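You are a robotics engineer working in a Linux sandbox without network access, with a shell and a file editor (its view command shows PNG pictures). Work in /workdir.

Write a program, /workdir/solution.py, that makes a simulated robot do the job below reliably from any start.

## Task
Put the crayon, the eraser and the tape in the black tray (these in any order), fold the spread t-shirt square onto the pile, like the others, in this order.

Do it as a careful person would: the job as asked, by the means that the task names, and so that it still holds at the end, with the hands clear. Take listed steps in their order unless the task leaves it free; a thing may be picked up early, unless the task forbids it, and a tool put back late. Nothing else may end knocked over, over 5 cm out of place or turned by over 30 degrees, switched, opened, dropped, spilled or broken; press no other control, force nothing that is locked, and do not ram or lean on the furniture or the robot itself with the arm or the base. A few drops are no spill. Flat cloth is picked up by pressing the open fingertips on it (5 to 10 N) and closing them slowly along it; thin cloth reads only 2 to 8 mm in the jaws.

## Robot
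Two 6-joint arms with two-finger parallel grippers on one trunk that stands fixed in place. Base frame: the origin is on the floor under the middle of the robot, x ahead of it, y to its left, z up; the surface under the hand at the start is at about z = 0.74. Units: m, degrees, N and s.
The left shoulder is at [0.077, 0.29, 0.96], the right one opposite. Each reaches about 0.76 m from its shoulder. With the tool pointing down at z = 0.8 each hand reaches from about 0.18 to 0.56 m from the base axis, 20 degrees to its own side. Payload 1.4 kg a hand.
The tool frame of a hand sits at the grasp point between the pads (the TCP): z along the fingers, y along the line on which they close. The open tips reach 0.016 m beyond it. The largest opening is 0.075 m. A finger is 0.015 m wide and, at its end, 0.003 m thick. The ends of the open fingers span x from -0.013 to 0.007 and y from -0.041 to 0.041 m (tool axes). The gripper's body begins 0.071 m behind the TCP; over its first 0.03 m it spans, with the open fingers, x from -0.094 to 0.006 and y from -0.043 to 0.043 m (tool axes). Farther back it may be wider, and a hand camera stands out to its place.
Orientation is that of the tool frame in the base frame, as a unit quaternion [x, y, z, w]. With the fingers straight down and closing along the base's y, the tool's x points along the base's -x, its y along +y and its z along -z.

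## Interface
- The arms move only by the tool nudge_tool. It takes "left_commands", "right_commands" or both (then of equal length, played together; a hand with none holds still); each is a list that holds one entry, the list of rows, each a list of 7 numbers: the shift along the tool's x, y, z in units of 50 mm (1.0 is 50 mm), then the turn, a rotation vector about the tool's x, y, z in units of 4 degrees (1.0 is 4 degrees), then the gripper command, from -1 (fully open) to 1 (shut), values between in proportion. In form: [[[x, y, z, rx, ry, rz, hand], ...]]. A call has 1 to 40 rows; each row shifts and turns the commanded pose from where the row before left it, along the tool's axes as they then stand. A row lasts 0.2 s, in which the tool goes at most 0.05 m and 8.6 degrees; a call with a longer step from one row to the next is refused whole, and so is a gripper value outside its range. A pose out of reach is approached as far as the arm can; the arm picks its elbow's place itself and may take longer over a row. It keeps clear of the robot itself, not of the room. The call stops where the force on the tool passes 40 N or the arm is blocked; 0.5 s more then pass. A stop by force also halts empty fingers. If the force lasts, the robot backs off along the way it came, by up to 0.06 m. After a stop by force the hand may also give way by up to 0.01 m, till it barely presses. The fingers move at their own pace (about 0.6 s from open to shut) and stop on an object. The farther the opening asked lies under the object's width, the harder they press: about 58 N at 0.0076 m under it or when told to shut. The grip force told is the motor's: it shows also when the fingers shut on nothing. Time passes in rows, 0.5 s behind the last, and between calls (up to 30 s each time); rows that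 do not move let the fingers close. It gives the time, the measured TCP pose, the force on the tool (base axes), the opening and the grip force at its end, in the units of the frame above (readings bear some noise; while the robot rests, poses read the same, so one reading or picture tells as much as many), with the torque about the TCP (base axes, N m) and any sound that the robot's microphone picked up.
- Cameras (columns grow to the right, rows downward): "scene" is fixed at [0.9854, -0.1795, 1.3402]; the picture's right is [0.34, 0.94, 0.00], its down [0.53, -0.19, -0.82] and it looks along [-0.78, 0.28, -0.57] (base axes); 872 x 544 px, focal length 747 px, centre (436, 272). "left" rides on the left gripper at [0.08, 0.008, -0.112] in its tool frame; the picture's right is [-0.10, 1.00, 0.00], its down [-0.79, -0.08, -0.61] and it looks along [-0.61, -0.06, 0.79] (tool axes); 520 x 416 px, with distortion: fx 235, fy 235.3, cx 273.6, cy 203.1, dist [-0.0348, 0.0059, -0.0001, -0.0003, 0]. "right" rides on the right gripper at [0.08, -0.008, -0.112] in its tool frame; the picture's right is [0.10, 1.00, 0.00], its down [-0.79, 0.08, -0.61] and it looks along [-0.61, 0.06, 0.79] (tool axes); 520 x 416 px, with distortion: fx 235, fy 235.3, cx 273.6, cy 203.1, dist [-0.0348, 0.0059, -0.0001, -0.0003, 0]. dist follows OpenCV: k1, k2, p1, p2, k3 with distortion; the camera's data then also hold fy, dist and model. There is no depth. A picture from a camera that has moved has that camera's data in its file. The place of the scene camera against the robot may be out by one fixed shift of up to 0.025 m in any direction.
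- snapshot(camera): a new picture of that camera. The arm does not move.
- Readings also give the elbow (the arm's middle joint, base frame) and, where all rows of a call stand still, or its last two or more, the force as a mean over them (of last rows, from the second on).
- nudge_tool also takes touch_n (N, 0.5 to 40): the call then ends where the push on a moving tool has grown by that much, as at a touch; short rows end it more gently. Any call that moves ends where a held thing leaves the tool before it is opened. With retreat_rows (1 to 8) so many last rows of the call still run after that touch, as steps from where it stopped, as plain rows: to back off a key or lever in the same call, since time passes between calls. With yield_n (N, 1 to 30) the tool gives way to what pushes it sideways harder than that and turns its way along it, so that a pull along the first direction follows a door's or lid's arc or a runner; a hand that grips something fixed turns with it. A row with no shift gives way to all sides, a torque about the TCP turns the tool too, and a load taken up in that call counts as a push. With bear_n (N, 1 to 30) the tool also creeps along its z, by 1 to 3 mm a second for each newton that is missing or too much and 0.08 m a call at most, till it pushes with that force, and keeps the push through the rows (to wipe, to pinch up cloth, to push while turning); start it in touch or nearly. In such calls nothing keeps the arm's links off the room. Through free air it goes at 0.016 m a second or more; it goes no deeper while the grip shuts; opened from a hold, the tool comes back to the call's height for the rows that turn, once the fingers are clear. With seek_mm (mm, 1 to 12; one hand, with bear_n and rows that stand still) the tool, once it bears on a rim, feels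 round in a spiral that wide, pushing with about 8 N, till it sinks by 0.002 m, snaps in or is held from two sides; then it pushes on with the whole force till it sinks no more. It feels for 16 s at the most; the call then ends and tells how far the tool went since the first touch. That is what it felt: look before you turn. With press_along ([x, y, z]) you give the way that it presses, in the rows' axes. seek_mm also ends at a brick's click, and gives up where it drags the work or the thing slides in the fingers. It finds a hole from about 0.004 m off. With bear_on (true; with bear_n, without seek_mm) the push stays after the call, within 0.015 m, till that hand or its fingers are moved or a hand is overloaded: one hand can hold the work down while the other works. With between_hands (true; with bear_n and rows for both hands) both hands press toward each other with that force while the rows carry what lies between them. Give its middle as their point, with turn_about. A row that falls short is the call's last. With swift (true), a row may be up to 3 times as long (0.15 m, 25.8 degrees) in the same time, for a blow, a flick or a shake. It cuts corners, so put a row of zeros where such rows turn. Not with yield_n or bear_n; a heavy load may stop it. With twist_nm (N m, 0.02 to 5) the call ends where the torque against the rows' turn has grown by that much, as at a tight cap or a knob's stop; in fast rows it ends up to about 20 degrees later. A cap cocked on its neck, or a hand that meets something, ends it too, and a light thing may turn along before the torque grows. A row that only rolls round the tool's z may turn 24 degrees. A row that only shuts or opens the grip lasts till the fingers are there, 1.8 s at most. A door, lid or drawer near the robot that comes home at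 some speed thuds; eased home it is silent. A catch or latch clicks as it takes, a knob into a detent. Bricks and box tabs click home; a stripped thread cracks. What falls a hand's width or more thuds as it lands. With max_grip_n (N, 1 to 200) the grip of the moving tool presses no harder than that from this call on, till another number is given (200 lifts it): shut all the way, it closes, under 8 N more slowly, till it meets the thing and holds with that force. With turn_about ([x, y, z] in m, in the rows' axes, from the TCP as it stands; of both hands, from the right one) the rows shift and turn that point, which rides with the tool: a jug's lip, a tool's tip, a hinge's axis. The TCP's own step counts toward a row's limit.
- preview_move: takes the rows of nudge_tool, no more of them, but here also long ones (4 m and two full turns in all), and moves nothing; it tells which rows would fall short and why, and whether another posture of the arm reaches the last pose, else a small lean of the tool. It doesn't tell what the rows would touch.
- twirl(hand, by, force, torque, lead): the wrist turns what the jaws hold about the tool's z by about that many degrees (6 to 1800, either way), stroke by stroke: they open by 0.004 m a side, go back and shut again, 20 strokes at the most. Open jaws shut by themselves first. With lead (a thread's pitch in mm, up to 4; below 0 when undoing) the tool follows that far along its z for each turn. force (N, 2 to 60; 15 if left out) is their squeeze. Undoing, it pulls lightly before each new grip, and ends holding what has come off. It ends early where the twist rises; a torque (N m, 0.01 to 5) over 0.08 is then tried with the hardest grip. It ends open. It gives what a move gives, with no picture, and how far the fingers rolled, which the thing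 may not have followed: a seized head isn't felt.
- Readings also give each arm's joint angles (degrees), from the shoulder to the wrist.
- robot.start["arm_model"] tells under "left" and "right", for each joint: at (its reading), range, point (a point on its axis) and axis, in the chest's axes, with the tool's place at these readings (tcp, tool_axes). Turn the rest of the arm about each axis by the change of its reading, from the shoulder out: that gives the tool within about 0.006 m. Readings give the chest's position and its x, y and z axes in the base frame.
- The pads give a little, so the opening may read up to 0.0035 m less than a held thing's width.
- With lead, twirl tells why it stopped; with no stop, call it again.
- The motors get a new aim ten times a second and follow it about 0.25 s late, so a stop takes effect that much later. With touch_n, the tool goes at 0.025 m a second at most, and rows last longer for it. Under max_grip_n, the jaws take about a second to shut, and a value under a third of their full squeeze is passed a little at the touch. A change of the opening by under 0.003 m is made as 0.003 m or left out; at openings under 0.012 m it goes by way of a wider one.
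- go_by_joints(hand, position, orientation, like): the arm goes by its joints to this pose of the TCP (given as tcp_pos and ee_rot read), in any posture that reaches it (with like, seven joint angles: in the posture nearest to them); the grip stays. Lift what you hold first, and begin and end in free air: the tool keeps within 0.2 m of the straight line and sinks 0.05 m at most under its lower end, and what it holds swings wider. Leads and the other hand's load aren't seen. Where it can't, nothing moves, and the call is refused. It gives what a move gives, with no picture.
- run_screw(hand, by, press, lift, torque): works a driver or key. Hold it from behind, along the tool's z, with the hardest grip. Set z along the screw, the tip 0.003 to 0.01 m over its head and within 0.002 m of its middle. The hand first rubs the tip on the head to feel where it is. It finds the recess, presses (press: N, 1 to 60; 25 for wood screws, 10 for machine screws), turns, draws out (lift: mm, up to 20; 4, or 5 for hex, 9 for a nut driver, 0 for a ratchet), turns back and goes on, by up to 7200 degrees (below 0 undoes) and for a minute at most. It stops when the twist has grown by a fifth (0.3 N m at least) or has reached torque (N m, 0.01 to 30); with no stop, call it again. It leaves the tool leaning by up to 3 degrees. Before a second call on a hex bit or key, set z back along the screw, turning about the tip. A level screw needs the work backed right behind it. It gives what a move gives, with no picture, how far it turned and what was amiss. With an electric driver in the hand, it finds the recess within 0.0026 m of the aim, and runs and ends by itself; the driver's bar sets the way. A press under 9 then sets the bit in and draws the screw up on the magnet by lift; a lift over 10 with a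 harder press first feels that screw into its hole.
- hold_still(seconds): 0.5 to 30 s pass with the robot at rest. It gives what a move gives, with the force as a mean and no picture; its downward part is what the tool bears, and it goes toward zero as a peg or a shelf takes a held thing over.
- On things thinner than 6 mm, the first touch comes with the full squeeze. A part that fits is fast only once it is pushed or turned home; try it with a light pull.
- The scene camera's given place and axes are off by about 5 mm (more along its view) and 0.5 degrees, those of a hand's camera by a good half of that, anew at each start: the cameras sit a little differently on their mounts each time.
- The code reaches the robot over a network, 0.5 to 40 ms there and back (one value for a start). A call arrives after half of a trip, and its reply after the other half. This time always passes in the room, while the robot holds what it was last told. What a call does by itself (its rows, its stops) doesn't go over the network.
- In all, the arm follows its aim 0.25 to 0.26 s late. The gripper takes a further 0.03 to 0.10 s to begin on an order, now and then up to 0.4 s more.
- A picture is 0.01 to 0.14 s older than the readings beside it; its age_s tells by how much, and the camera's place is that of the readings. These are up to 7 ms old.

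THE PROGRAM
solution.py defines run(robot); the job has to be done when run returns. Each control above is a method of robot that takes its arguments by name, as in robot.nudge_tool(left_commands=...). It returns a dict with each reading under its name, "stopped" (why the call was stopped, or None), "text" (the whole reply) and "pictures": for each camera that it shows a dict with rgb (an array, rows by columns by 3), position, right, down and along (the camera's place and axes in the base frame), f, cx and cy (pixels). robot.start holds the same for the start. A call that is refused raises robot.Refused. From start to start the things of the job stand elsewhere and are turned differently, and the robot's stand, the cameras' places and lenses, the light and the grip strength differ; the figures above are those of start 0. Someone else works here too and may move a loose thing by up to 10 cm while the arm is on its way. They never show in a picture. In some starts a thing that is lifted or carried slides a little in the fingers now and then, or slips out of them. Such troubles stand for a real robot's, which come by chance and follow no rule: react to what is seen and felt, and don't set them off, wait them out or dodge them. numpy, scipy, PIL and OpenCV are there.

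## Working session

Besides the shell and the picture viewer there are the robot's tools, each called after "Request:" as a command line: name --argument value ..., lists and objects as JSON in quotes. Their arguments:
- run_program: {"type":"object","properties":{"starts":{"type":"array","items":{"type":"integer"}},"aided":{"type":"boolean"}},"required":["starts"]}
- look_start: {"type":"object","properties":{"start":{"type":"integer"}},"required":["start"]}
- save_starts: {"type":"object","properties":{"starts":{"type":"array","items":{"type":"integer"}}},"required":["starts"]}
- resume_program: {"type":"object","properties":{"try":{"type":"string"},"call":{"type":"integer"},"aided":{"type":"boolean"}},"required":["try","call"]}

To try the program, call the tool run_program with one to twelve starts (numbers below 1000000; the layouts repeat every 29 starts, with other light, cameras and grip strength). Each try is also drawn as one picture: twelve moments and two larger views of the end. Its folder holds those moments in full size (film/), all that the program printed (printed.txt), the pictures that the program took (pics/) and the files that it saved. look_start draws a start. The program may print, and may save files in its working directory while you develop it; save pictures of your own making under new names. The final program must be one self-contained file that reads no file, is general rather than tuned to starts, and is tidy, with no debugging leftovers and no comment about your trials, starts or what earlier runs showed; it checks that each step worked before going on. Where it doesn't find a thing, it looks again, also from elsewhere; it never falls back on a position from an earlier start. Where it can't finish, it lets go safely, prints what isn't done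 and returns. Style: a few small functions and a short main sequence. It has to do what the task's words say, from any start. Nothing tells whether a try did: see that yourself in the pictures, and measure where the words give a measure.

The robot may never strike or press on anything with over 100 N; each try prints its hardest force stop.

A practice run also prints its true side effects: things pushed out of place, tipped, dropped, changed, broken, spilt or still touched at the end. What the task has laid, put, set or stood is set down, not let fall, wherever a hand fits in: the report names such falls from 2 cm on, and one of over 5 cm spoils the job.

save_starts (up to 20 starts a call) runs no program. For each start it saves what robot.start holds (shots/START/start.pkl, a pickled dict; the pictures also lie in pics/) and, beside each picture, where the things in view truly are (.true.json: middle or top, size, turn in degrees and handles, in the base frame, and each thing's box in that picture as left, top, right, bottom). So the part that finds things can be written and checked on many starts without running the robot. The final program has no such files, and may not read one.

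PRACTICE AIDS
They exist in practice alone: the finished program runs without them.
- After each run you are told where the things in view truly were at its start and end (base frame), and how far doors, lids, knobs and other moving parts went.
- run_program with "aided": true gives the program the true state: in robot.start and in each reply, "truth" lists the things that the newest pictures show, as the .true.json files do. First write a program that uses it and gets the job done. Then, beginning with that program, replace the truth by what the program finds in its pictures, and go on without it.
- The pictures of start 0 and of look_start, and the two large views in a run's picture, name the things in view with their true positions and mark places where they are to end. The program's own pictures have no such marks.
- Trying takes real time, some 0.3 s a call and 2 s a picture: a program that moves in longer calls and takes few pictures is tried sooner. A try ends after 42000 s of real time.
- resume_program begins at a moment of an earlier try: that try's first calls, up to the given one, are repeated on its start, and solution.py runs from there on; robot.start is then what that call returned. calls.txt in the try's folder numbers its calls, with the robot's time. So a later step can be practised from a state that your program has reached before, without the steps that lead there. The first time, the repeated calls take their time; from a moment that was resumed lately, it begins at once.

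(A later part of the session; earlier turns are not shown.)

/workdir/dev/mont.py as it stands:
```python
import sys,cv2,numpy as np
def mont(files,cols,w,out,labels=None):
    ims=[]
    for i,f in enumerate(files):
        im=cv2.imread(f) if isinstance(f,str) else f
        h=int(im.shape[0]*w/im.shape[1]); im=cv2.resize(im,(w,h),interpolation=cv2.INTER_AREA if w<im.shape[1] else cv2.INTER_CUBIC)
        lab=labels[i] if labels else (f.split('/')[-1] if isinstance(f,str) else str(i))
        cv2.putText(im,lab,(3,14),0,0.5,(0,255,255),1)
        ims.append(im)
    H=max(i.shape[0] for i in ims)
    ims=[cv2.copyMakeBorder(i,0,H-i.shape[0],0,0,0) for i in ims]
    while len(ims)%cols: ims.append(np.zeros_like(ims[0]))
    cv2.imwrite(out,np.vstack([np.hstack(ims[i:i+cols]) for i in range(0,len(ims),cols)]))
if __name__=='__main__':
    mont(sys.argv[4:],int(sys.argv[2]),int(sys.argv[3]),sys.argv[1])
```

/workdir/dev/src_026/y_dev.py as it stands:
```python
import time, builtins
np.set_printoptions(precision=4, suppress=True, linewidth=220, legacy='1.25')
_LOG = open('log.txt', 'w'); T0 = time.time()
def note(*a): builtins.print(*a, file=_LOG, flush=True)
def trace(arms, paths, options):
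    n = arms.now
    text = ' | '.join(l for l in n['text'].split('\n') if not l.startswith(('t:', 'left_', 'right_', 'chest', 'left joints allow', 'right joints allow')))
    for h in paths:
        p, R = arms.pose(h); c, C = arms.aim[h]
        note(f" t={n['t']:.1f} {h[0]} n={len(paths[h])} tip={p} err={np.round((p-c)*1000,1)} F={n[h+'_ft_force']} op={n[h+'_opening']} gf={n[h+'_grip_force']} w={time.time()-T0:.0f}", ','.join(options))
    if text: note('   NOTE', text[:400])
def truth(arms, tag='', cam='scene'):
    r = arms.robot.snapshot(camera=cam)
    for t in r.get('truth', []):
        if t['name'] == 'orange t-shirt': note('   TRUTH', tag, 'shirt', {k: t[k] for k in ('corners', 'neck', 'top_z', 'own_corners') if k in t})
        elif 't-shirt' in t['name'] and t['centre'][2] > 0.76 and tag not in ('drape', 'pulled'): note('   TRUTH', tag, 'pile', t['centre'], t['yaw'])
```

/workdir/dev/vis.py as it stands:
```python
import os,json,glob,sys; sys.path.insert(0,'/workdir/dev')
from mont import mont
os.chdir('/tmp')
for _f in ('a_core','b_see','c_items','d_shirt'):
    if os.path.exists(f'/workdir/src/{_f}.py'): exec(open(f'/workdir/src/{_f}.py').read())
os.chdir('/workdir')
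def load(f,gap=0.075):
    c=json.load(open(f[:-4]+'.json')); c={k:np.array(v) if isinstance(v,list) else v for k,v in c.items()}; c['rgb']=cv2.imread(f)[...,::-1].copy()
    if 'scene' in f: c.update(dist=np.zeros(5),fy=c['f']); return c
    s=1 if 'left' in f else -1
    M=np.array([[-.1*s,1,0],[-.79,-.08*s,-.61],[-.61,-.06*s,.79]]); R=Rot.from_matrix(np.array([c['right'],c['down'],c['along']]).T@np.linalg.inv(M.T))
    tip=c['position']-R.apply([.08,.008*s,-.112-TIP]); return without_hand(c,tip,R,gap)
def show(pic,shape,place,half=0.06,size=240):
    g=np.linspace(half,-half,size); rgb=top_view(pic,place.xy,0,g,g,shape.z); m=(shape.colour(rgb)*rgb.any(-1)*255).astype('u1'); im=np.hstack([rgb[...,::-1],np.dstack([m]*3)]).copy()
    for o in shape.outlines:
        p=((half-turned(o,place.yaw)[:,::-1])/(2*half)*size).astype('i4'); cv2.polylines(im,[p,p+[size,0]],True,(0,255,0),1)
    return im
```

View /workdir/dev/m1.png

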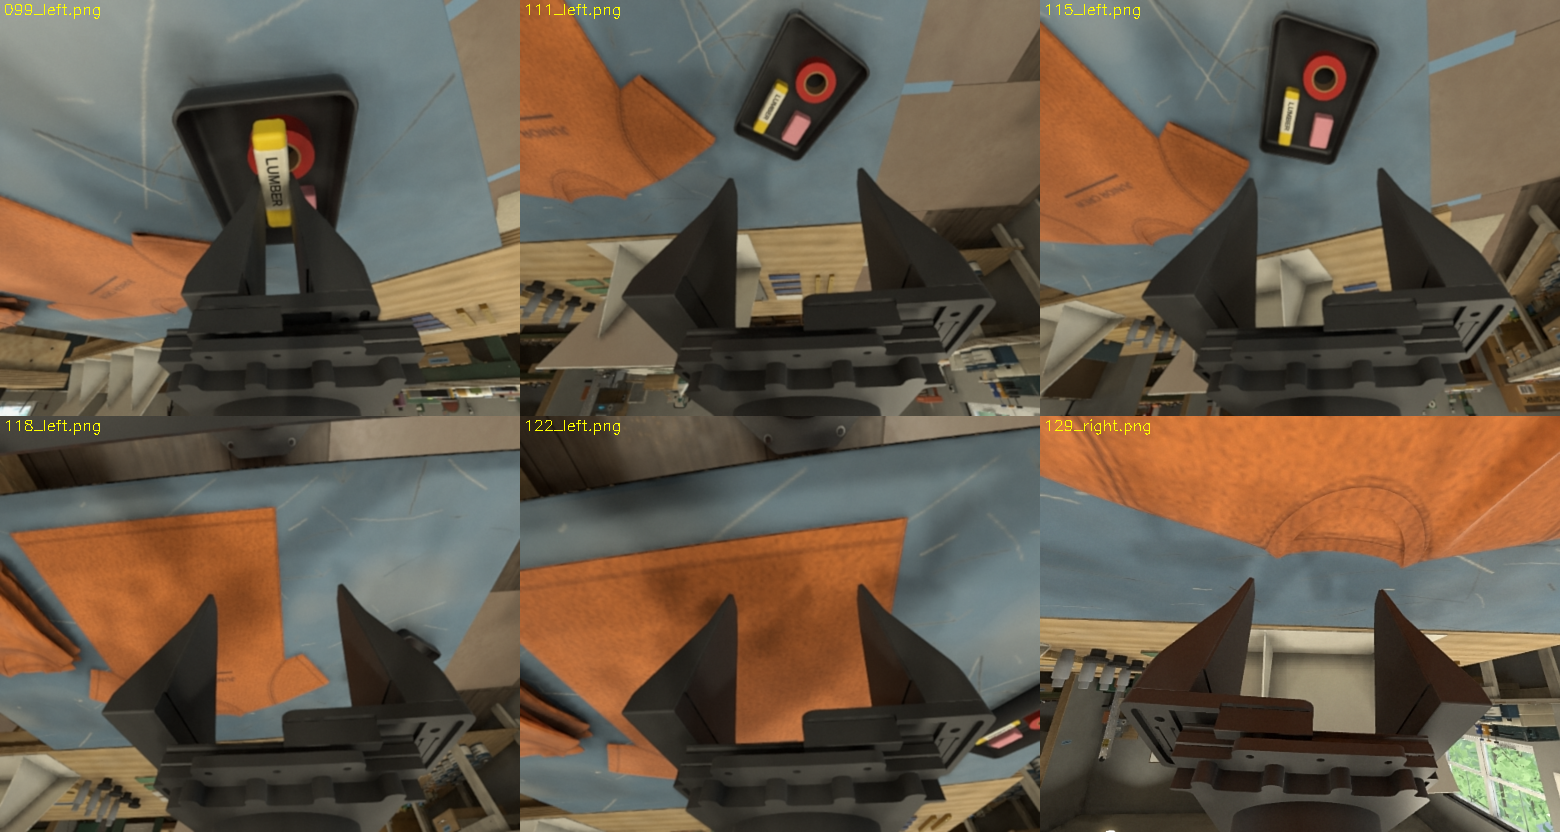

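```bash
cd /workdir; grep -n "DEV" src/*.py | cut -c1-220; cat src/z_all.py | tail -30; cat dev/lg.sh
```

```text
src/a_core.py:163:        trace(self, paths, options)  # DEV
src/c_items.py:28:        note("search", name, xy, places[-1])  # DEV
src/c_items.py:117:        note("close", place, grasp)  # DEV
src/c_items.py:153:        note("tray", tray)  # DEV
src/c_items.py:171:        note("over tray", tray)  # DEV
src/c_items.py:186:        note("in tray", places, missing)  # DEV
src/d_shirt.py:33:        note("home in", name, last, place)  # DEV
src/d_shirt.py:88:    truth(arms, 'pulled')  # DEV
src/d_shirt.py:94:    note("offsets", offsets)  # DEV
src/d_shirt.py:123:    note("measured", found, yaw)  # DEV
src/d_shirt.py:139:    note("survey", pile.xy + axis[0] + CELL * np.flip(middle), size, cv2.contourArea(cloth) / np.prod(sides))  # DEV
src/d_shirt.py:165:        truth(arms, 'slid')  # DEV
src/d_shirt.py:193:        note("edge", hand, near, edge)  # DEV
src/d_shirt.py:216:        truth(arms, 'drape')  # DEV
src/d_shirt.py:218:    truth(arms, 'drape')  # DEV
src/d_shirt.py:231:    truth(arms, 'strip')  # DEV
src/d_shirt.py:233:    truth(arms, 'pushed')  # DEV
src/d_shirt.py:237:    survey_pile(arms, pile); truth(arms, 'laid')  # DEV
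src/z_all.py:29:    truth(arms, 'end')  # DEV
src/z_items.py:28:    truth(arms, 'end')  # DEV
src/z_shirt.py:28:    truth(arms, 'end')  # DEV
# ---------------------------------------------------------------- the job

PARKED = {"left": (np.array([0.33, 0.25, 0.97]), tool(), OPEN),
          "right": (np.array([0.33, -0.45, 0.97]), tool(-20), OPEN)}


def clear_hands(arms):
    """Lowers what the hands still hold, lets go of it and draws them up and back."""
    holding = [hand for hand in BOTH if arms.gap[hand] < arms.opening(hand) - 0.001]
    if holding:
        arms.move({hand: (at(arms.tip(hand), TABLE + 0.012), arms.aim[hand][1]) for hand in holding},
                  step=0.02, touch_n=12)
        let_go(arms, holding)
    arms.move({hand: (at(arms.tip(hand), PARKED[hand][0][2]), arms.aim[hand][1]) for hand in BOTH}, PARKED)


def run(robot):
    arms = Arms(robot)
    steps = [(fill_tray, "putting the crayon, the eraser and the tape in the tray"),
             (fold_shirt, "folding the t-shirt neatly onto the pile")]
    try:
        arms.move({"right": PARKED["right"]})
        while steps:
            steps[0][0](arms)
            steps.pop(0)
    except (Failed, robot.Refused) as trouble:
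        print(f"Not done: {'; '.join(words for _, words in steps)} ({trouble})")
    clear_hands(arms)
    truth(arms, 'end')  # DEV
#!/bin/bash
# lg.sh run start from_t to_t
awk -v a=$3 -v b=$4 '{ if (match($0,/^ t=[0-9.]+/)) t=substr($0,4,RLENGTH-3)+0; if (t>=a && t<=b) print }' /workdir/runs/$1_start$2/log.txt | sed "s/Place(xy=array//g; s/score=//g; s/yaw=//g; s/max_grip_n,bear_n,press_along/B/; s/ w=[0-9]*//; s/'own_corners.*'neck'/neck/; s/'name': //; s/  */ /g" | sed -E 's/([0-9]\.[0-9]{4})[0-9]+/\1/g' | cut -c1-${5:-200}
```

```bash
cd /workdir; cat src/a_core.py src/b_see.py src/c_items.py src/d_shirt.py src/y_dev.py src/z_all.py > solution.py; cat >> solution.py <<'E'
def truth(*a, **k): pass
_trace = trace
def trace(arms, paths, options):
    _trace(arms, paths, options)
    for h in paths: note('      q', h[0], arms.now[h + '_joint angles'])
E
python3 -m py_compile solution.py && echo ok
```

```text
ok
```

Request:
run_program --starts '[141,146,148,162]' --aided true

```text
start 141: the program ran to its end; ended at 150 s after 116 calls; force stops 0; side effects: none; picture: runs/027_start141/film.png
truly, at the start (base frame, m): crayon middle [0.266, 0.076, 0.748], turned -107.0 degrees; black tray top [0.563, 0.236, 0.744], turned -126.0 degrees; eraser middle [0.378, 0.114, 0.748], turned -147.0 degrees; tape middle [0.484, 0.086, 0.749], turned -121.0 degrees; orange t-shirt middle [0.504, -0.17, 0.742], its own corners (two of the hem, then the upper outer ends) [[0.244, 0.012, 0.742], [0.244, -0.352, 0.743], [0.631, -0.445, 0.743], [0.631, 0.104, 0.743]], the middle of its top edge [0.728, -0.17, 0.742], 100% lying open; tray middle [0.563, 0.236, 0.754], turned -126.0 degrees; folded orange t-shirt middle [0.382, -0.486, 0.771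], turned -89.0 degrees; folded orange t-shirt middle [0.379, -0.483, 0.75], turned -91.0 degrees
truly, at the end (base frame, m): crayon middle [0.571, 0.208, 0.752], turned -35.0 degrees; black tray top [0.563, 0.236, 0.744], turned -126.0 degrees; eraser middle [0.606, 0.234, 0.752], turned 147.0 degrees; tape middle [0.541, 0.263, 0.753], turned -126.0 degrees; orange t-shirt middle [0.422, -0.115, 0.744], its own corners (two of the hem, then the upper outer ends) [[0.177, 0.001, 0.729], [0.184, -0.233, 0.704], [0.53, -0.391, 0.742], [0.542, 0.133, 0.742]], the middle of its top edge [0.644, -0.123, 0.742], 87% lying open; folded orange t-shirt middle [0.382, -0.486, 0.771], turned -89.0 degrees; folded orange t-shirt middle [0.379, -0.483, 0.75], turned -91.0 degrees; tray middle [0.563, 0.236, 0.754], turned -126.0 degrees
Not done: folding the t-shirt neatly onto the pile (the t-shirt was lost on the way)

start 146: the program ran to its end; ended at 260 s after 194 calls; force stops 0; side effects: none; picture: runs/027_start146/film.png
truly, at the start (base frame, m): crayon middle [0.198, 0.061, 0.748], turned -98.0 degrees; black tray top [0.484, 0.238, 0.744], turned -89.0 degrees; eraser middle [0.331, 0.209, 0.748], turned 115.0 degrees; tape middle [0.434, 0.126, 0.749], turned -74.0 degrees; orange t-shirt middle [0.454, -0.17, 0.742], its own corners (two of the hem, then the upper outer ends) [[0.194, 0.012, 0.742], [0.194, -0.352, 0.743], [0.581, -0.445, 0.743], [0.581, 0.104, 0.743]], the middle of its top edge [0.678, -0.17, 0.742], 100% lying open; tray middle [0.484, 0.238, 0.754], turned -89.0 degrees
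truly, at the end (base frame, m): crayon middle [0.502, 0.215, 0.752], turned 3.0 degrees; black tray top [0.484, 0.238, 0.744], turned -89.0 degrees; eraser middle [0.519, 0.255, 0.752], turned -178.0 degrees; tape middle [0.445, 0.24, 0.753], turned -42.0 degrees; orange t-shirt middle [0.324, -0.481, 0.796], its own corners (two of the hem, then the upper outer ends) [[0.422, -0.425, 0.784], [0.4, -0.518, 0.788], [0.372, -0.496, 0.785], [0.406, -0.513, 0.797]], the middle of its top edge [0.461, -0.491, 0.777], 30% lying open; folded orange t-shirt middle [0.336, -0.484, 0.771], turned -95.0 degrees; folded orange t-shirt middle [0.332, -0.49, 0.75], turned -96.0 degrees; tray middle [0.484, 0.238, 0.754], turned -89.0 degrees

start 148: the program ran to its end; ended at 232 s after 217 calls; force stops 0; side effects: none; picture: runs/027_start148/film.png
truly, at the start (base frame, m): crayon middle [0.444, 0.253, 0.748], turned -62.0 degrees; black tray top [0.601, 0.337, 0.744], turned -87.0 degrees; eraser middle [0.284, 0.27, 0.748], turned -165.0 degrees; tape middle [0.521, 0.226, 0.749], turned -116.0 degrees; orange t-shirt middle [0.504, -0.07, 0.742], its own corners (two of the hem, then the upper outer ends) [[0.244, 0.112, 0.742], [0.244, -0.252, 0.743], [0.631, -0.345, 0.743], [0.631, 0.204, 0.743]], the middle of its top edge [0.728, -0.07, 0.742], 100% lying open; tray middle [0.601, 0.337, 0.754], turned -87.0 degrees; folded orange t-shirt middle [0.382, -0.386, 0.771], turned -89.0 degrees; folded orange t-shirt middle [0.379, -0.383, 0.75], turned -91.0 degrees
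truly, at the end (base frame, m): crayon middle [0.447, 0.254, 0.748], turned -66.0 degrees; black tray top [0.601, 0.337, 0.744], turned -87.0 degrees; eraser middle [0.478, 0.302, 0.752], turned -18.0 degrees; tape middle [0.567, 0.34, 0.753], turned -104.0 degrees; orange t-shirt middle [0.504, -0.07, 0.742], its own corners (two of the hem, then the upper outer ends) [[0.244, 0.112, 0.742], [0.244, -0.252, 0.743], [0.631, -0.345, 0.743], [0.631, 0.204, 0.743]], the middle of its top edge [0.728, -0.07, 0.742], 100% lying open; folded orange t-shirt middle [0.382, -0.386, 0.771], turned -89.0 degrees; folded orange t-shirt middle [0.379, -0.383, 0.75], turned -91.0 degrees; tray middle [0.601, 0.337, 0.754], turned -87.0 degrees
Not done: putting the crayon, the eraser and the tape in the tray; folding the t-shirt neatly onto the pile (eraser and crayon could not be put in the tray)

start 162: the program ran to its end; ended at 231 s after 171 calls; force stops 0; side effects: none; picture: runs/027_start162/film.png
truly, at the start (base frame, m): crayon middle [0.288, -0.001, 0.748], turned 164.0 degrees; black tray top [0.336, 0.199, 0.744], turned -64.0 degrees; eraser middle [0.357, 0.074, 0.748], turned -67.0 degrees; tape middle [0.431, 0.011, 0.749], turned -83.0 degrees; orange t-shirt middle [0.454, -0.22, 0.742], its own corners (two of the hem, then the upper outer ends) [[0.194, -0.038, 0.742], [0.194, -0.402, 0.743], [0.581, -0.495, 0.743], [0.581, 0.054, 0.743]], the middle of its top edge [0.678, -0.22, 0.742], 100% lying open; tray middle [0.336, 0.199, 0.754], turned -64.0 degrees
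truly, at the end (base frame, m): crayon middle [0.361, 0.184, 0.752], turned -150.0 degrees; black tray top [0.332, 0.197, 0.744], turned -63.0 degrees; eraser middle [0.356, 0.228, 0.752], turned 28.0 degrees; tape middle [0.281, 0.182, 0.753], turned -16.0 degrees; orange t-shirt middle [0.3, -0.532, 0.796], its own corners (two of the hem, then the upper outer ends) [[0.398, -0.492, 0.786], [0.386, -0.58, 0.786], [0.366, -0.536, 0.786], [0.366, -0.575, 0.804]], the middle of its top edge [0.427, -0.546, 0.783], 29% lying open; folded orange t-shirt middle [0.318, -0.537, 0.771], turned -103.0 degrees; tray middle [0.332, 0.197, 0.754], turned -63.0 degrees; folded orange t-shirt middle [0.313, -0.545, 0.75], turned -103.0 degrees
```

```bash
cd /workdir; dev/lg.sh 027 141 100 160 330
```

```text
 t=100.6 l n=5 tip=[0.517 0.2315 0.9547] err=[ 1.9 -2.5 2.2] F=[-0.7, 0.5, -0.5] op=0.0748 gf=0.0 
 q l [8.6, 41.0, 0.0, 51.2, 73.2, 92.2, 8.0]
search tray [0.572 0.234] ([0.572, 0.234]), 144.0, 0.8893)
 t=103.3 l n=3 tip=[0.5351 0.2466 0.9408] err=[ 2.7 -0.3 5.1] F=[-7.7, 0.3, -2.3] op=0.0748 gf=0.2 
 q l [6.6, 51.0, 0.0, 36.5, 80.4, 88.0, -10.5]
over tray ([0.572, 0.232]), 142.0, 0.8802)
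in tray {'tape': ([0.548, 0.262]), 0.0, 0.8521), 'eraser': ([0.616, 0.228]), 145.0, 0.8541), 'crayon': ([0.578, 0.204]), 145.0, 0.6171)} []
 t=107.2 l n=9 tip=[ 0.2451 -0.0029 0.9594] err=[ 0.1 -2.9 -0.6] F=[-2.7, 3.9, -1.9] op=0.0748 gf=0.1 
 q l [53.0, 24.2, 0.0, 77.1, 78.8, 90.2, 53.0]
search t-shirt [0.24 0. ] ([ 0.266, -0.084]), -3.0, 0.9136)
 t=110.6 l n=5 tip=[ 0.2663 -0.0867 0.7995] err=[ 0.3 -2.7 -0.5] F=[0.7, -1.4, -0.3] op=0.0748 gf=0.0 
 q l [57.3, 50.2, 0.0, 71.3, 58.6, 90.0, 54.5]
home in hem ([ 0.266, -0.084]), -3.0, 0.9136) ([ 0.264, -0.082]), -1.0, 0.9643)
 t=113.4 l n=5 tip=[ 0.2627 -0.0862 0.7482] err=[-1.3 -4.2 5.2] F=[-0.3, 3.4, 11.9] op=0.0504 gf=0.0 
 q l [57.1, 54.1, 0.0, 76.8, 49.0, 89.1, 56.3]
 t=116.4 l n=5 tip=[ 0.2622 -0.0899 0.7487] err=[-0.4 -3.6 0.5] F=[-1.4, 3.0, 6.5] op=0.0039 gf=34.3 B
 q l [57.2, 54.2, 0.0, 76.5, 48.7, 88.5, 56.5]
 t=117.7 l n=4 tip=[ 0.2097 -0.0625 0.7812] err=[ 1.7 3.3 -6.8] F=[4.0, -3.4, -2.7] op=0.0039 gf=33.9 
 q l [52.7, 35.1, 0.0, 110.5, 23.5, 68.3, 57.4]
 t=120.5 r n=11 tip=[ 0.6381 -0.1722 0.7955] err=[ 1.2 -4.7 3.5] F=[-1.8, 0.6, 2.2] op=0.075 gf=0.2 
 q r [13.6, 63.9, 0.0, 48.9, 37.9, 96.7, 11.8]
search collar [ 0.6669 -0.1675] ([ 0.6229, -0.0435]), 15.0, 0.8697)
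 t=125.9 r n=18 tip=[0.6155 0.056 0.7438] err=[3.4 1.7 0.8] F=[-7.2, -5.7, 4.0] op=0.033 gf=0.0 
 q r [35.8, 79.4, 0.0, 35.7, 23.8, 105.7, 16.9]
 t=132.2 r n=5 tip=[0.6237 0.0579 0.7419] err=[11.7 3.6 -1.1] F=[-0.4, -0.5, 5.5] op=0.0 gf=10.6 B
 q r [35.6, 80.1, 0.0, 35.9, 20.6, 106.3, 16.9]
 t=133.3 r n=1 tip=[0.6248 0.0622 0.7432] err=[1.2 4.3 1.3] F=[0.2, 1.9, 5.9] op=0.0426 gf=0.1 
 q r [35.9, 80.7, 0.0, 34.8, 20.5, 106.1, 17.0]
 t=134.8 r n=5 tip=[0.6086 0.0537 0.7429] err=[-3.4 -0.6 -0.1] F=[-4.6, -3.5, 7.5] op=0.0426 gf=0.1 
 q r [36.1, 74.2, 0.0, 47.5, 15.6, 106.3, 17.1]
 t=138.1 r n=5 tip=[0.6176 0.0565 0.7406] err=[ 5.5 2.2 -2.4] F=[-1.1, -0.8, 8.9] op=0.0014 gf=34.4 B
 q r [36.2, 75.5, 0.0, 46.9, 12.5, 107.6, 17.2]
offsets {'left': 0.0017, 'right': -0.0063}
 t=139.6 l n=11 tip=[ 0.2125 -0.043 0.8561] err=[ -7.3 -78.2 -258.6] F=[0.0, 0.3, 0.1] op=0.0039 gf=33.4 
 t=139.6 r n=11 tip=[0.6082 0.0391 0.8016] err=[ -36.2 48.9 -303.6] F=[0.7, 1.2, -0.3] op=0.0 gf=42.2 
 NOTE stopped in row 3 (right hand): the held thing left the tool; the commanded pose is now the measured one
 q l [48.7, 21.1, 0.0, 114.5, 30.1, 63.6, 54.6]
 q r [35.5, 62.1, 0.0, 60.5, 10.8, 107.9, 16.4]
 t=144.3 l n=6 tip=[ 0.2123 -0.0441 0.7552] err=[-0.2 -1. 3.2] F=[-0.9, 1.4, 4.1] op=0.0039 gf=33.5 touch_n
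 q l [48.8, 36.4, 0.0, 120.1, 9.1, 63.4, 54.7]
 t=145.2 l n=1 tip=[ 0.2133 -0.0507 0.7596] err=[ 0.7 -7.6 7.6] F=[1.0, -0.3, 5.7] op=0.0286 gf=0.1 
 q l [48.7, 36.4, 0.0, 120.0, 7.6, 61.6, 54.8]
 t=146.3 l n=3 tip=[ 0.2169 -0.026 0.8175] err=[-3.9 6.2 -6.8] F=[-0.2, -0.5, -1.9] op=0.0288 gf=0.1 
 q l [46.0, 24.9, 0.0, 119.9, 22.2, 62.1, 51.8]
 t=150.3 l n=17 tip=[0.3323 0.2488 0.9686] err=[ 2.3 -1.2 -1.4] F=[0.5, 0.5, -0.3] op=0.0748 gf=0.0 
 t=150.3 r n=17 tip=[ 0.3317 -0.4483 0.9679] err=[ 1.7 1.7 -2.1] F=[-4.1, 2.8, -1.9] op=0.075 gf=0.0 
 q l [8.9, 10.6, 0.0, 92.9, 76.6, 89.5, 8.9]
 q r [-27.7, 17.7, 0.0, 84.1, 78.1, 89.8, -7.3]
```

```bash
cd /workdir; dev/lg.sh 027 148 36 100 260 | grep -v ' q '
```

```text
 t=36.1 l n=4 tip=[0.5634 0.3423 0.8111] err=[1.4 0.3 2.1] F=[-5.8, -1.3, -1.4] op=0.0551 gf=0.0 
 t=37.4 l n=4 tip=[0.5464 0.3348 0.9547] err=[3.3 0.8 2.2] F=[-6.7, 0.3, -1.3] op=0.0748 gf=0.0 
search tray [0.6 0.334] ([0.6 , 0.334]), 0.0, 0.8380)
 t=39.9 l n=1 tip=[0.5489 0.3343 0.9339] err=[0.6 0.3 0.7] F=[7.8, 1.0, 2.4] op=0.0748 gf=0.0 
over tray ([0.602, 0.334]), 2.0, 0.8535)
in tray {'tape': ([0.566, 0.338]), 0.0, 0.8793), 'eraser': ([0.602, 0.334]), 0, 0), 'crayon': ([0.532, 0.352]), 85.0, 0.0504)} ['eraser', 'crayon']
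 t=43.4 l n=6 tip=[0.4033 0.1508 0.9607] err=[3.3 0.8 0.7] F=[-3.2, 1.5, -2.0] op=0.0748 gf=0.1 
search eraser [0.4 0.15] ([0.4 , 0.15]), 0, 0)
 t=45.7 l n=3 tip=[0.5025 0.1803 0.9557] err=[-0.6 0.3 3.2] F=[-5.9, 2.0, -2.5] op=0.0748 gf=0.0 
search eraser [0.56 0.18] ([0.56, 0.18]), 0, 0)
 t=48.6 l n=6 tip=[0.262 0.1211 0.965 ] err=[2. 1.1 5. ] F=[1.3, -0.7, 0.4] op=0.0748 gf=0.0 
search eraser [0.26 0.12] ([0.278, 0.26 ]), 5.0, 0.8520)
 t=51.1 l n=4 tip=[0.2761 0.2607 0.8577] err=[-1.9 0.7 -0.3] F=[0.5, 0.1, 2.2] op=0.0748 gf=0.1 
close ([0.278, 0.266]), 15.0, 0.8976) None
 t=53.2 l n=2 tip=[0.2767 0.2656 0.779 ] err=[-1.3 -0.4 -1. ] F=[0.5, -1.3, 1.8] op=0.0619 gf=0.0 
 t=54.7 l n=3 tip=[0.2759 0.2653 0.7544] err=[-2.1 -0.7 -1.6] F=[-2.1, -0.4, 1.4] op=0.0388 gf=0.2 touch_n
 t=57.0 l n=9 tip=[0.3189 0.2227 0.7527] err=[-9.8 4.9 -3.3] F=[-3.7, 2.1, 3.3] op=0.0228 gf=9.1 bear_n,press_along
 t=58.5 l n=2 tip=[0.3281 0.218 0.799 ] err=[ 9.2 -4.7 -3.7] F=[0.1, 0.3, -2.1] op=0.0221 gf=14.4 
 t=60.6 l n=7 tip=[0.5314 0.3323 0.9495] err=[-2.6 -1.7 0.3] F=[-6.8, -1.5, -2.8] op=0.0748 gf=0.1 
search tray [0.602 0.334] ([0.6 , 0.334]), 4.0, 0.8400)
 t=63.0 l n=1 tip=[0.547 0.3313 0.934 ] err=[-1.3 -0.8 0.8] F=[-7.5, 0.1, -1.6] op=0.0748 gf=0.1 
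over tray ([0.6 , 0.334]), 2.0, 0.8559)
in tray {'tape': ([0.566, 0.34 ]), 0.0, 0.8555), 'eraser': ([0.6 , 0.334]), 0, 0), 'crayon': ([0.532, 0.354]), 95.0, 0.0939)} ['eraser', 'crayon']
 t=66.5 l n=6 tip=[0.3995 0.1498 0.9594] err=[-0.5 -0.2 -0.6] F=[-1.7, 1.8, -2.4] op=0.0748 gf=0.1 
search eraser [0.4 0.15] ([0.466, 0.306]), 45.0, 0.6484)
 t=69.2 l n=5 tip=[0.4632 0.3061 0.8617] err=[-2.8 0.1 3.7] F=[-2.5, -0.6, 0.3] op=0.0748 gf=0.0 
close ([0.466, 0.31 ]), 55.0, 0.7214) Grasp(55.0, pitch=24, back=0)
 t=72.5 l n=8 tip=[0.4551 0.2972 0.781 ] err=[-3.4 -2.1 -0.2] F=[2.9, -0.8, -0.6] op=0.0748 gf=0.1 
close ([0.47, 0.31]), 50.0, 0.6830) Grasp(50.0, pitch=24, back=0)
 t=74.8 l n=1 tip=[0.4677 0.309 0.7775] err=[-2.3 -1. 1.5] F=[-2.0, 0.3, 1.3] op=0.0571 gf=0.1 
 t=76.5 l n=3 tip=[0.4672 0.3082 0.7518] err=[-2.8 -1.8 2.8] F=[0.2, -0.8, 2.1] op=0.0479 gf=0.1 touch_n
 t=79.4 l n=1 tip=[0.4675 0.3082 0.7505] err=[-2.5 -1.8 1.5] F=[1.4, 0.8, -1.3] op=0.015 gf=11.9 max_grip_n
 t=80.3 l n=1 tip=[0.4675 0.3081 0.7505] err=[-2.5 -1.9 1.5] F=[0.6, 0.3, -0.9] op=0.0479 gf=0.0 
 t=81.2 l n=2 tip=[0.4678 0.3077 0.7935] err=[-2.2 -2.3 -0.5] F=[1.6, -0.5, -1.3] op=0.0479 gf=0.1 
 t=83.3 l n=7 tip=[0.5432 0.3317 0.9539] err=[ 0.1 -2.3 1.4] F=[0.4, 0.2, -0.1] op=0.0748 gf=0.0 
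search tray [0.6 0.334] ([0.6 , 0.336]), 0.0, 0.8496)
 t=85.5 l n=1 tip=[0.5457 0.3337 0.9356] err=[-2.5 -2.3 2.4] F=[1.8, -0.1, 1.3] op=0.0748 gf=0.0 
over tray ([0.6 , 0.336]), 2.0, 0.8610)
in tray {'tape': ([0.566, 0.34 ]), 0.0, 0.8539), 'eraser': ([0.6 , 0.336]), 0, 0), 'crayon': ([0.532, 0.348]), 95.0, 0.0455)} ['eraser', 'crayon']
 t=89.0 l n=6 tip=[0.4005 0.1468 0.9615] err=[ 0.5 -3.2 1.5] F=[5.8, -2.2, 1.6] op=0.0748 gf=0.0 
search eraser [0.4 0.15] ([0.468, 0.306]), 45.0, 0.6357)
 t=91.7 l n=5 tip=[0.4652 0.3046 0.8628] err=[-2.8 -1.4 4.8] F=[-1.5, -0.1, 0.6] op=0.0748 gf=0.0 
close ([0.466, 0.31 ]), 40.0, 0.7077) Grasp(40.0, pitch=24, back=0)
 t=94.6 l n=6 tip=[0.4567 0.3021 0.7769] err=[ 0.7 0.4 -4.3] F=[3.7, 0.0, -1.2] op=0.0748 gf=0.0 
close ([0.472, 0.31 ]), 45.0, 0.6906) Grasp(45.0, pitch=24, back=0)
 t=96.6 l n=1 tip=[0.4746 0.3098 0.7726] err=[ 2.6 -0.2 -3.4] F=[-4.2, 0.3, 0.5] op=0.0619 gf=0.0 
 t=98.2 l n=3 tip=[0.4724 0.3104 0.7458] err=[ 0.4 0.4 -3.2] F=[0.0, -0.2, 1.7] op=0.0479 gf=0.1 touch_n
```

```bash
cd /workdir; cat dev/top2.py; python3 dev/top2.py 026
```

```text
# top2.py RUN : top views of the last right-hand picture of each try
exec(open('/workdir/dev/vis.py').read())
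ims=[];lab=[]
for d in sorted(glob.glob(f'runs/{sys.argv[1]}_start*'),key=lambda d:int(d.split('start')[1])):
    f=sorted(glob.glob(d+'/pics/*right.png'))[-1]; pic=load(f,0); c=pic['position'][:2]+[.14,0]
    g=np.arange(.2,-.2,-.001); m=orange(top_view(pic,c,0,g,g,.793)).astype('u1'); o=cv2.findContours(m,0,2)[0]
    if not o: continue
    h=cv2.convexHull(max(o,key=cv2.contourArea)); r=cv2.minAreaRect(h); c=c+.2-.001*np.array(r[0])[::-1]; a=-wrapped(r[2],90)
    g=np.linspace(.16,-.16,380); im=top_view(dict(pic,rgb=cv2.imread(f)[...,::-1].copy()),c,a,g,g,.793)[...,::-1].copy()
    cv2.polylines(im,[((.16-box(.244,.215)[:,::-1])*380/.32).astype('i4')],True,(0,255,0),1); ims.append(im); lab.append(d.split('start')[1]+' %dx%d'%tuple(sorted(r[1])[::-1]))
mont(ims,min(4,len(ims)),380,'dev/m1.png',lab)
```

View /workdir/dev/m1.png

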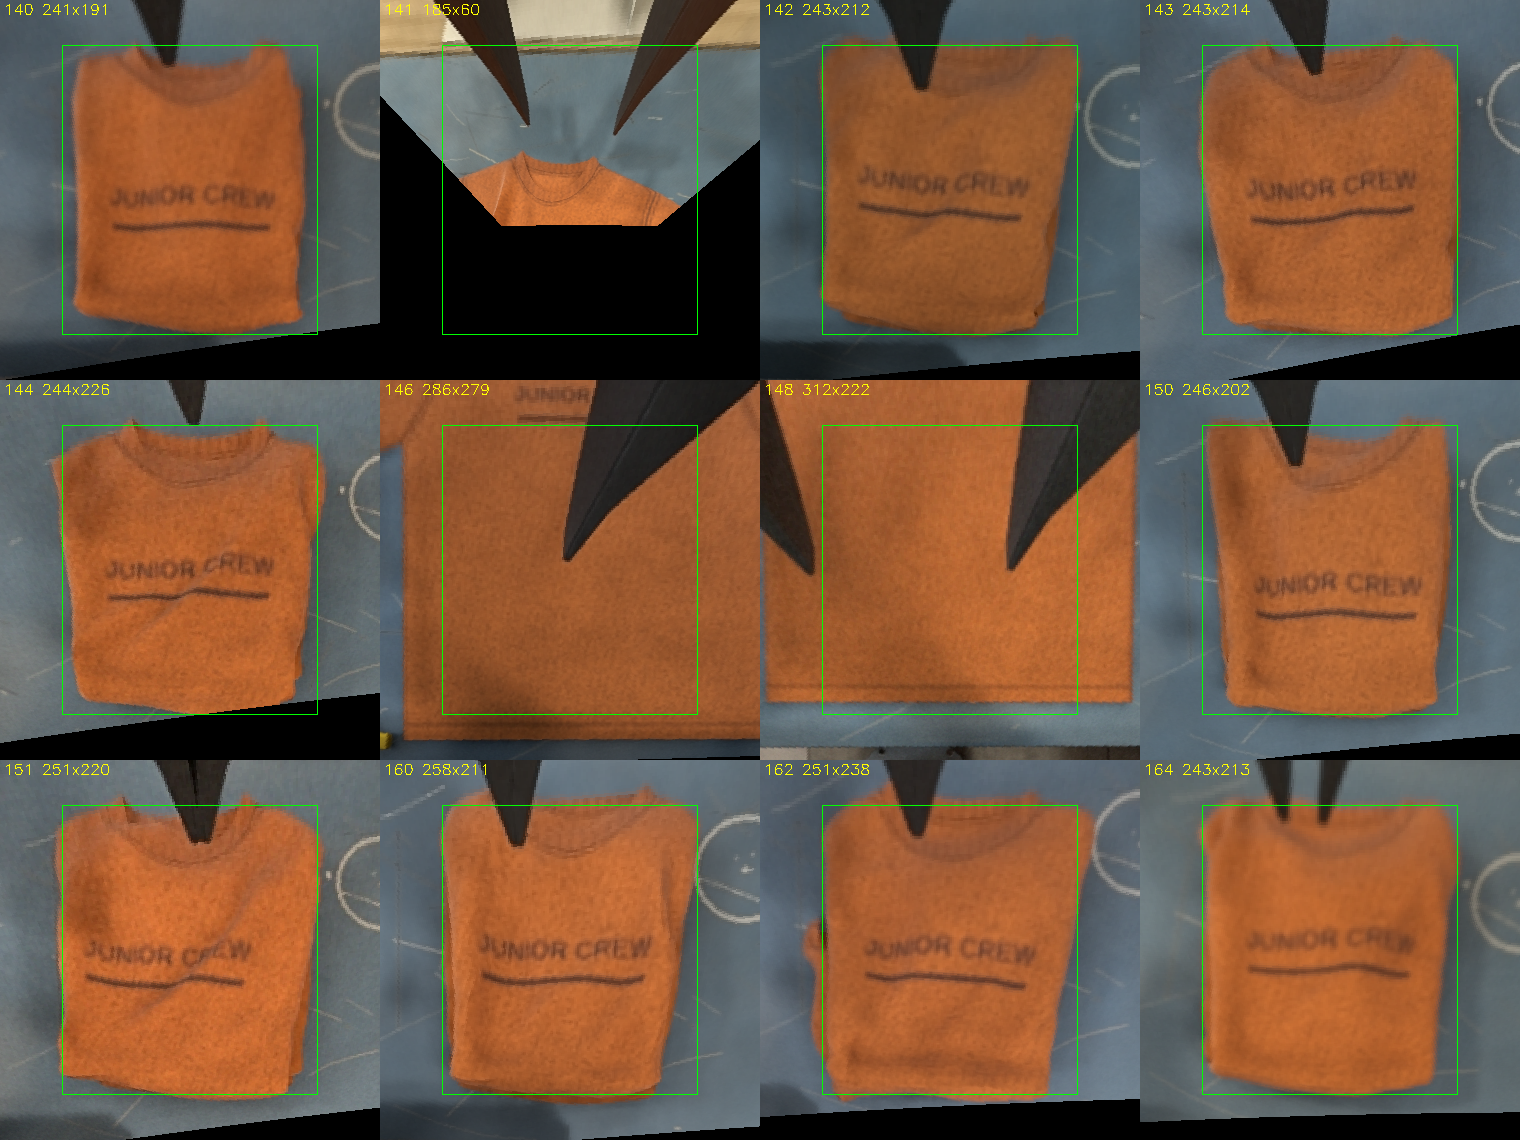

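```bash
cd /workdir; ls runs/026_start162/film; ls runs/026_start162/pics/*.png | tail -12; python3 - <<'P'
import glob,cv2,sys
sys.path.insert(0,'dev')
from mont import mont
fl=sorted(glob.glob('runs/026_start162/film/*.png'))
p=sorted(glob.glob('runs/026_start162/pics/*.png'))
mont(fl[8:11]+p[-4:-0 or None]+sorted(glob.glob('runs/027_start162/film/*.png'))[9:11],3,620,'dev/m1.png')
P
dev/lg.sh 027 162 110 240 200 | grep -v ' q '
```

```text
00_0s.png
01_17s.png
02_34s.png
03_50s.png
04_67s.png
05_84s.png
06_96s.png
07_115s.png
08_141s.png
09_169s.png
10_199s.png
11_225s.png
runs/026_start162/pics/119_left.png
runs/026_start162/pics/123_left.png
runs/026_start162/pics/126_left.png
runs/026_start162/pics/133_right.png
runs/026_start162/pics/147_right.png
runs/026_start162/pics/150_right.png
runs/026_start162/pics/154_right.png
runs/026_start162/pics/165_right.png
runs/026_start162/pics/168_right.png
runs/026_start162/pics/171_left.png
runs/026_start162/pics/174_right.png
runs/026_start162/pics/198_right.png
 t=110.1 l n=5 tip=[ 0.2552 -0.1102 0.7994] err=[ 0.2 -0.2 -0.6] F=[-4.3, 6.0, -0.4] op=0.075 gf=0.1 
home in hem ([ 0.208, -0.11 ]), -3.0, 0.9488) ([ 0.22 , -0.112]), -2.0, 0.9642)
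 t=113.4 l n=6 tip=[ 0.2195 -0.1083 0.7497] err=[-0.5 3.7 6.7] F=[2.9, -1.7, 10.8] op=0.0453 gf=0.9 
 t=116.5 l n=5 tip=[ 0.2191 -0.1079 0.7493] err=[-0.4 0.4 -0.4] F=[-0.6, 4.2, 8.5] op=0.0031 gf=33.4 B
 t=117.8 l n=4 tip=[ 0.2106 -0.1099 0.7796] err=[ 2.6 -0.9 -8.4] F=[1.8, -3.4, -1.3] op=0.0031 gf=33.4 
 t=120.3 r n=10 tip=[ 0.6396 -0.2233 0.7908] err=[ 0.9 -0.4 -2.6] F=[-7.2, -1.0, 0.6] op=0.075 gf=0.0 
search collar [ 0.6659 -0.2229] ([ 0.6619, -0.2149]), 4.0, 0.8913)
 t=124.1 r n=10 tip=[ 0.6351 -0.122 0.7517] err=[ 5.6 -4.4 8.7] F=[-6.3, -1.6, 13.1] op=0.0329 gf=0.0 
 t=127.3 r n=5 tip=[ 0.6373 -0.1219 0.7536] err=[2.2 0.2 1.9] F=[5.1, 1.4, 8.3] op=0.0031 gf=33.2 B
offsets {'left': 0.0023, 'right': 0.0066}
 t=130.5 l n=12 tip=[0.2184 0.035 1.1137] err=[ 7.6 -0.2 -1.6] F=[2.8, -1.3, -0.2] op=0.0031 gf=34.0 
 t=130.5 r n=12 tip=[ 0.6319 -0.0104 1.1154] err=[ -3.5 -0.6 -11.9] F=[-6.6, -4.2, -3.5] op=0.0031 gf=33.0 
 t=133.2 l n=10 tip=[ 0.1902 -0.1052 0.9415] err=[-5.7 -0.2 4.2] F=[2.4, 1.0, 0.7] op=0.0031 gf=33.8 
 t=133.2 r n=10 tip=[ 0.6182 -0.1486 0.9551] err=[-2.4 1.4 5.8] F=[3.5, 1.1, 0.4] op=0.0031 gf=33.6 
 t=136.2 l n=12 tip=[0.2163 0.0731 0.7581] err=[ 1.3 -1.9 -1.6] F=[0.8, -0.7, 1.2] op=0.0031 gf=33.3 
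 t=136.2 r n=12 tip=[0.6407 0.0286 0.7647] err=[ 1.1 -1.4 -0.4] F=[-6.9, -3.5, 2.7] op=0.0031 gf=32.9 
 t=137.3 l n=1 tip=[0.2156 0.0732 0.758 ] err=[ 0.6 -1.8 -1.8] F=[0.1, -1.1, -0.4] op=0.0282 gf=0.0 
 t=137.3 r n=1 tip=[0.6434 0.0308 0.7655] err=[3.8 0.8 0.4] F=[-5.7, -4.9, 0.9] op=0.0279 gf=0.0 
 t=138.4 l n=3 tip=[0.2224 0.0933 0.8204] err=[-1.8 -0.8 -3.2] F=[-0.4, -1.5, -2.2] op=0.0282 gf=0.1 
 t=138.4 r n=3 tip=[0.6124 0.0239 0.816 ] err=[ 1.3 -1.2 -6.8] F=[6.6, 4.5, -1.8] op=0.0279 gf=0.1 
 t=139.7 l n=4 tip=[0.2147 0.0737 0.947 ] err=[-0.3 -1.3 -3. ] F=[-0.1, 1.2, -0.8] op=0.075 gf=0.0 
 t=143.2 r n=15 tip=[ 0.2825 -0.519 0.968 ] err=[2.5 3. 8. ] F=[-3.0, 3.6, -1.0] op=0.0744 gf=0.1 
search pile [ 0.28 -0.522] ([ 0.334, -0.552]), 3.0, 0.7076)
 t=147.2 r n=11 tip=[ 0.4252 -0.6689 0.8148] err=[-0. -1.5 3.8] F=[-3.9, 5.4, -0.7] op=0.0744 gf=0.0 
home in pile ([ 0.4252, -0.6674]), 3.0, 0.7076) ([ 0.4132, -0.6614]), 2.0, 0.9224)
 t=149.7 r n=4 tip=[ 0.2747 -0.6647 0.8125] err=[-0.3 1.7 1.5] F=[2.6, -5.0, -1.5] op=0.0744 gf=0.1 
home in pile ([ 0.2683, -0.6664]), 2.0, 0.9224) ([ 0.2643, -0.6644]), 5.0, 0.9521)
measured [array([ 0.4132, -0.6614]), array([ 0.2643, -0.6644])] 1.1773
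 t=155.9 r n=23 tip=[ 0.3254 -0.6811 0.833 ] err=[ 1.7 -1.4 2. ] F=[-1.9, 3.5, 0.0] op=0.0744 gf=0.0 
 t=157.0 r n=3 tip=[ 0.3221 -0.6799 0.7888] err=[-1.6 -0.2 3.8] F=[0.2, -0.7, 0.7] op=0.0744 gf=0.0 
 t=159.7 r n=6 tip=[ 0.323 -0.6797 0.7482] err=[-0.8 -0. 13.2] F=[-0.4, 0.7, 2.0] op=0.0744 gf=0.0 touch_n
 NOTE stopped in row 6 (right hand): the force on the tool changed by as much as was asked; the commanded pose now lies on the row's line, as far along as the tool got
 t=160.8 r n=2 tip=[ 0.324 -0.6791 0.7481] err=[ 0.2 0.6 13.1] F=[1.0, -3.8, 3.3] op=0.0744 gf=0.0 touch_n
 NOTE stopped in row 2 (right hand): the force on the tool changed by as much as was asked; the commanded pose now lies on the row's line, as far along as the tool got
 t=164.3 r n=15 tip=[ 0.3236 -0.4187 0.751 ] err=[-0.1 -5.7 -4. ] F=[1.9, -2.9, -0.7] op=0.0744 gf=0.0 
 t=167.9 r n=15 tip=[ 0.327 -0.3083 0.8301] err=[ 3.4 2.9 -0.9] F=[-4.2, 0.2, 0.0] op=0.0744 gf=0.0 
 t=170.6 r n=11 tip=[ 0.4103 -0.4285 0.8104] err=[ 1.7 2.7 -0.6] F=[-3.6, 2.2, 0.8] op=0.0744 gf=0.1 
home in pile ([ 0.4086, -0.4312]), 0, 0) ([ 0.4166, -0.4232]), -1.0, 0.9127)
 t=172.8 r n=3 tip=[ 0.2773 -0.4161 0.8118] err=[2.3 4.5 0.8] F=[1.5, -2.1, -1.0] op=0.0744 gf=0.1 
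home in pile ([ 0.2716, -0.4207]), -1.0, 0.9127) ([ 0.2696, -0.4167]), 0.0, 0.9317)
measured [array([ 0.4166, -0.4232]), array([ 0.2696, -0.4167])] -2.5441
 t=177.6 l n=15 tip=[0.4222 0.0371 0.7998] err=[ 0.7 -3.5 -0.2] F=[-2.4, 2.0, 2.7] op=0.075 gf=0.0 
 t=177.6 r n=15 tip=[ 0.4072 -0.1074 0.7968] err=[ 0.9 -3.7 -3.2] F=[3.4, 0.4, -1.2] op=0.0744 gf=0.0 
edge left [0.4244 0.0679] ([0.4164, 0.0759]), -6.0494, 0.9852)
edge right [ 0.4033 -0.131 ] ([ 0.4013, -0.117 ]), -6.0494, 0.9189)
 t=181.1 l n=5 tip=[0.4252 0.0257 0.748 ] err=[-0.1 -6. 5. ] F=[0.6, 1.5, 9.4] op=0.0598 gf=0.1 
 t=184.9 l n=5 tip=[0.4274 0.0209 0.7478] err=[ 2.2 -4.8 -0.2] F=[-1.6, 1.4, 7.7] op=0.0068 gf=32.2 B
 t=186.4 r n=5 tip=[ 0.4076 -0.0712 0.751 ] err=[2.9 2.9 8. ] F=[-5.9, -5.4, 23.4] op=0.0592 gf=0.1 
 t=190.1 r n=5 tip=[ 0.409 -0.0694 0.753 ] err=[1.5 1.8 2. ] F=[0.9, -1.3, 10.3] op=0.0068 gf=31.5 B
 t=192.8 l n=10 tip=[0.4153 0.0393 1.0576] err=[-5.6 3.9 -6.4] F=[3.8, -4.3, 1.1] op=0.0065 gf=31.4 
 t=192.8 r n=10 tip=[ 0.4076 -0.0766 1.0596] err=[-1.4 1.2 -4.4] F=[-0.6, 3.1, -3.1] op=0.0065 gf=29.3 
 t=195.3 l n=10 tip=[ 0.4611 -0.2435 1.0651] err=[-1.3 4.7 1.1] F=[-4.7, 7.6, -3.9] op=0.0065 gf=30.6 
 t=195.3 r n=10 tip=[ 0.4542 -0.3624 1.0571] err=[-3.1 -0.6 -6.9] F=[0.6, 1.2, 1.2] op=0.0062 gf=31.2 
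 t=199.1 l n=16 tip=[ 0.2432 -0.2375 0.8054] err=[8.6 0.6 4.4] F=[2.2, -1.5, 1.2] op=0.0062 gf=30.6 
 t=199.1 r n=16 tip=[ 0.2311 -0.3549 0.8088] err=[ 1.6 -3.2 7.8] F=[1.1, 1.0, 1.4] op=0.0059 gf=30.0 
 t=199.8 l n=1 tip=[ 0.2338 -0.238 0.8036] err=[-0.8 0. -1.8] F=[2.7, -5.3, -0.6] op=0.0062 gf=30.6 
 t=199.8 r n=1 tip=[ 0.2287 -0.3508 0.8074] err=[-0.8 0.8 -1.4] F=[1.4, -2.7, -1.3] op=0.0059 gf=30.0 
 t=200.7 l n=1 tip=[ 0.2318 -0.2366 0.802 ] err=[-2.8 1.5 -3.4] F=[0.3, -2.9, -1.2] op=0.0313 gf=0.0 
 t=200.7 r n=1 tip=[ 0.2283 -0.3512 0.8076] err=[-1.3 0.4 -1.2] F=[0.2, 0.1, -0.5] op=0.031 gf=0.1 
 t=201.8 l n=3 tip=[ 0.2307 -0.2079 0.8604] err=[-5.1 3.5 -4.7] F=[1.3, -5.1, -1.2] op=0.0313 gf=0.0 
 t=201.8 r n=3 tip=[ 0.2275 -0.3639 0.8745] err=[-1.3 2.7 -1.4] F=[0.4, 1.3, -1.6] op=0.031 gf=0.0 
 t=204.9 l n=13 tip=[0.2149 0.0775 0.9469] err=[-0.1 2.5 -3.1] F=[0.1, -1.6, -0.1] op=0.075 gf=0.0 
 t=208.2 r n=11 tip=[ 0.2573 -0.2953 1.0168] err=[ 1.3 4.2 -3.2] F=[2.4, -0.7, 1.0] op=0.0 gf=0.0 
survey [ 0.3348 -0.2949] [0.2534 0.2294] 0.8866
 t=212.9 r n=16 tip=[ 0.3334 -0.1449 0.8693] err=[-2.6 -2. -1.7] F=[-2.1, -1.6, 0.5] op=0.075 gf=0.1 
 t=214.4 r n=5 tip=[ 0.3329 -0.1481 0.784 ] err=[-3. -5.1 -1. ] F=[-1.0, 1.1, 1.2] op=0.075 gf=0.1 
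 t=217.0 r n=5 tip=[ 0.3317 -0.1485 0.7453] err=[-1.3 -0.4 10.3] F=[-0.1, 1.6, 2.2] op=0.075 gf=0.1 touch_n
 NOTE stopped in row 5 (right hand): the force on the tool changed by as much as was asked; the commanded pose now lies on the row's line, as far along as the tool got
 t=218.0 r n=2 tip=[ 0.3321 -0.1486 0.7453] err=[-0.9 -0.6 10.3] F=[1.0, 3.6, 2.3] op=0.075 gf=0.1 touch_n
 NOTE stopped in row 2 (right hand): the force on the tool changed by as much as was asked; the commanded pose now lies on the row's line, as far along as the tool got
 t=221.9 r n=17 tip=[ 0.3281 -0.433 0.7517] err=[ 4.3 4.7 -2.6] F=[-1.4, 3.6, 2.0] op=0.075 gf=0.0 
 t=225.8 r n=17 tip=[ 0.325 -0.5471 0.8712] err=[-3.1 -6.7 0.2] F=[-3.7, 3.9, -0.4] op=0.075 gf=0.1 
 t=227.7 r n=4 tip=[ 0.2484 -0.541 1.0201] err=[ 0.3 -0.5 0.1] F=[1.6, -4.1, 1.4] op=0.0118 gf=0.1 
survey [ 0.3146 -0.5547] [0.2668 0.2217] 0.8682
 t=230.7 l n=7 tip=[0.3313 0.2536 0.9643] err=[ 1.3 3.6 -5.7] F=[-4.0, 0.6, -1.5] op=0.075 gf=0.0 
 t=230.7 r n=7 tip=[ 0.329 -0.4487 0.9726] err=[-1. 1.3 2.6] F=[-3.9, 1.5, -2.1] op=0.075 gf=0.0 
```

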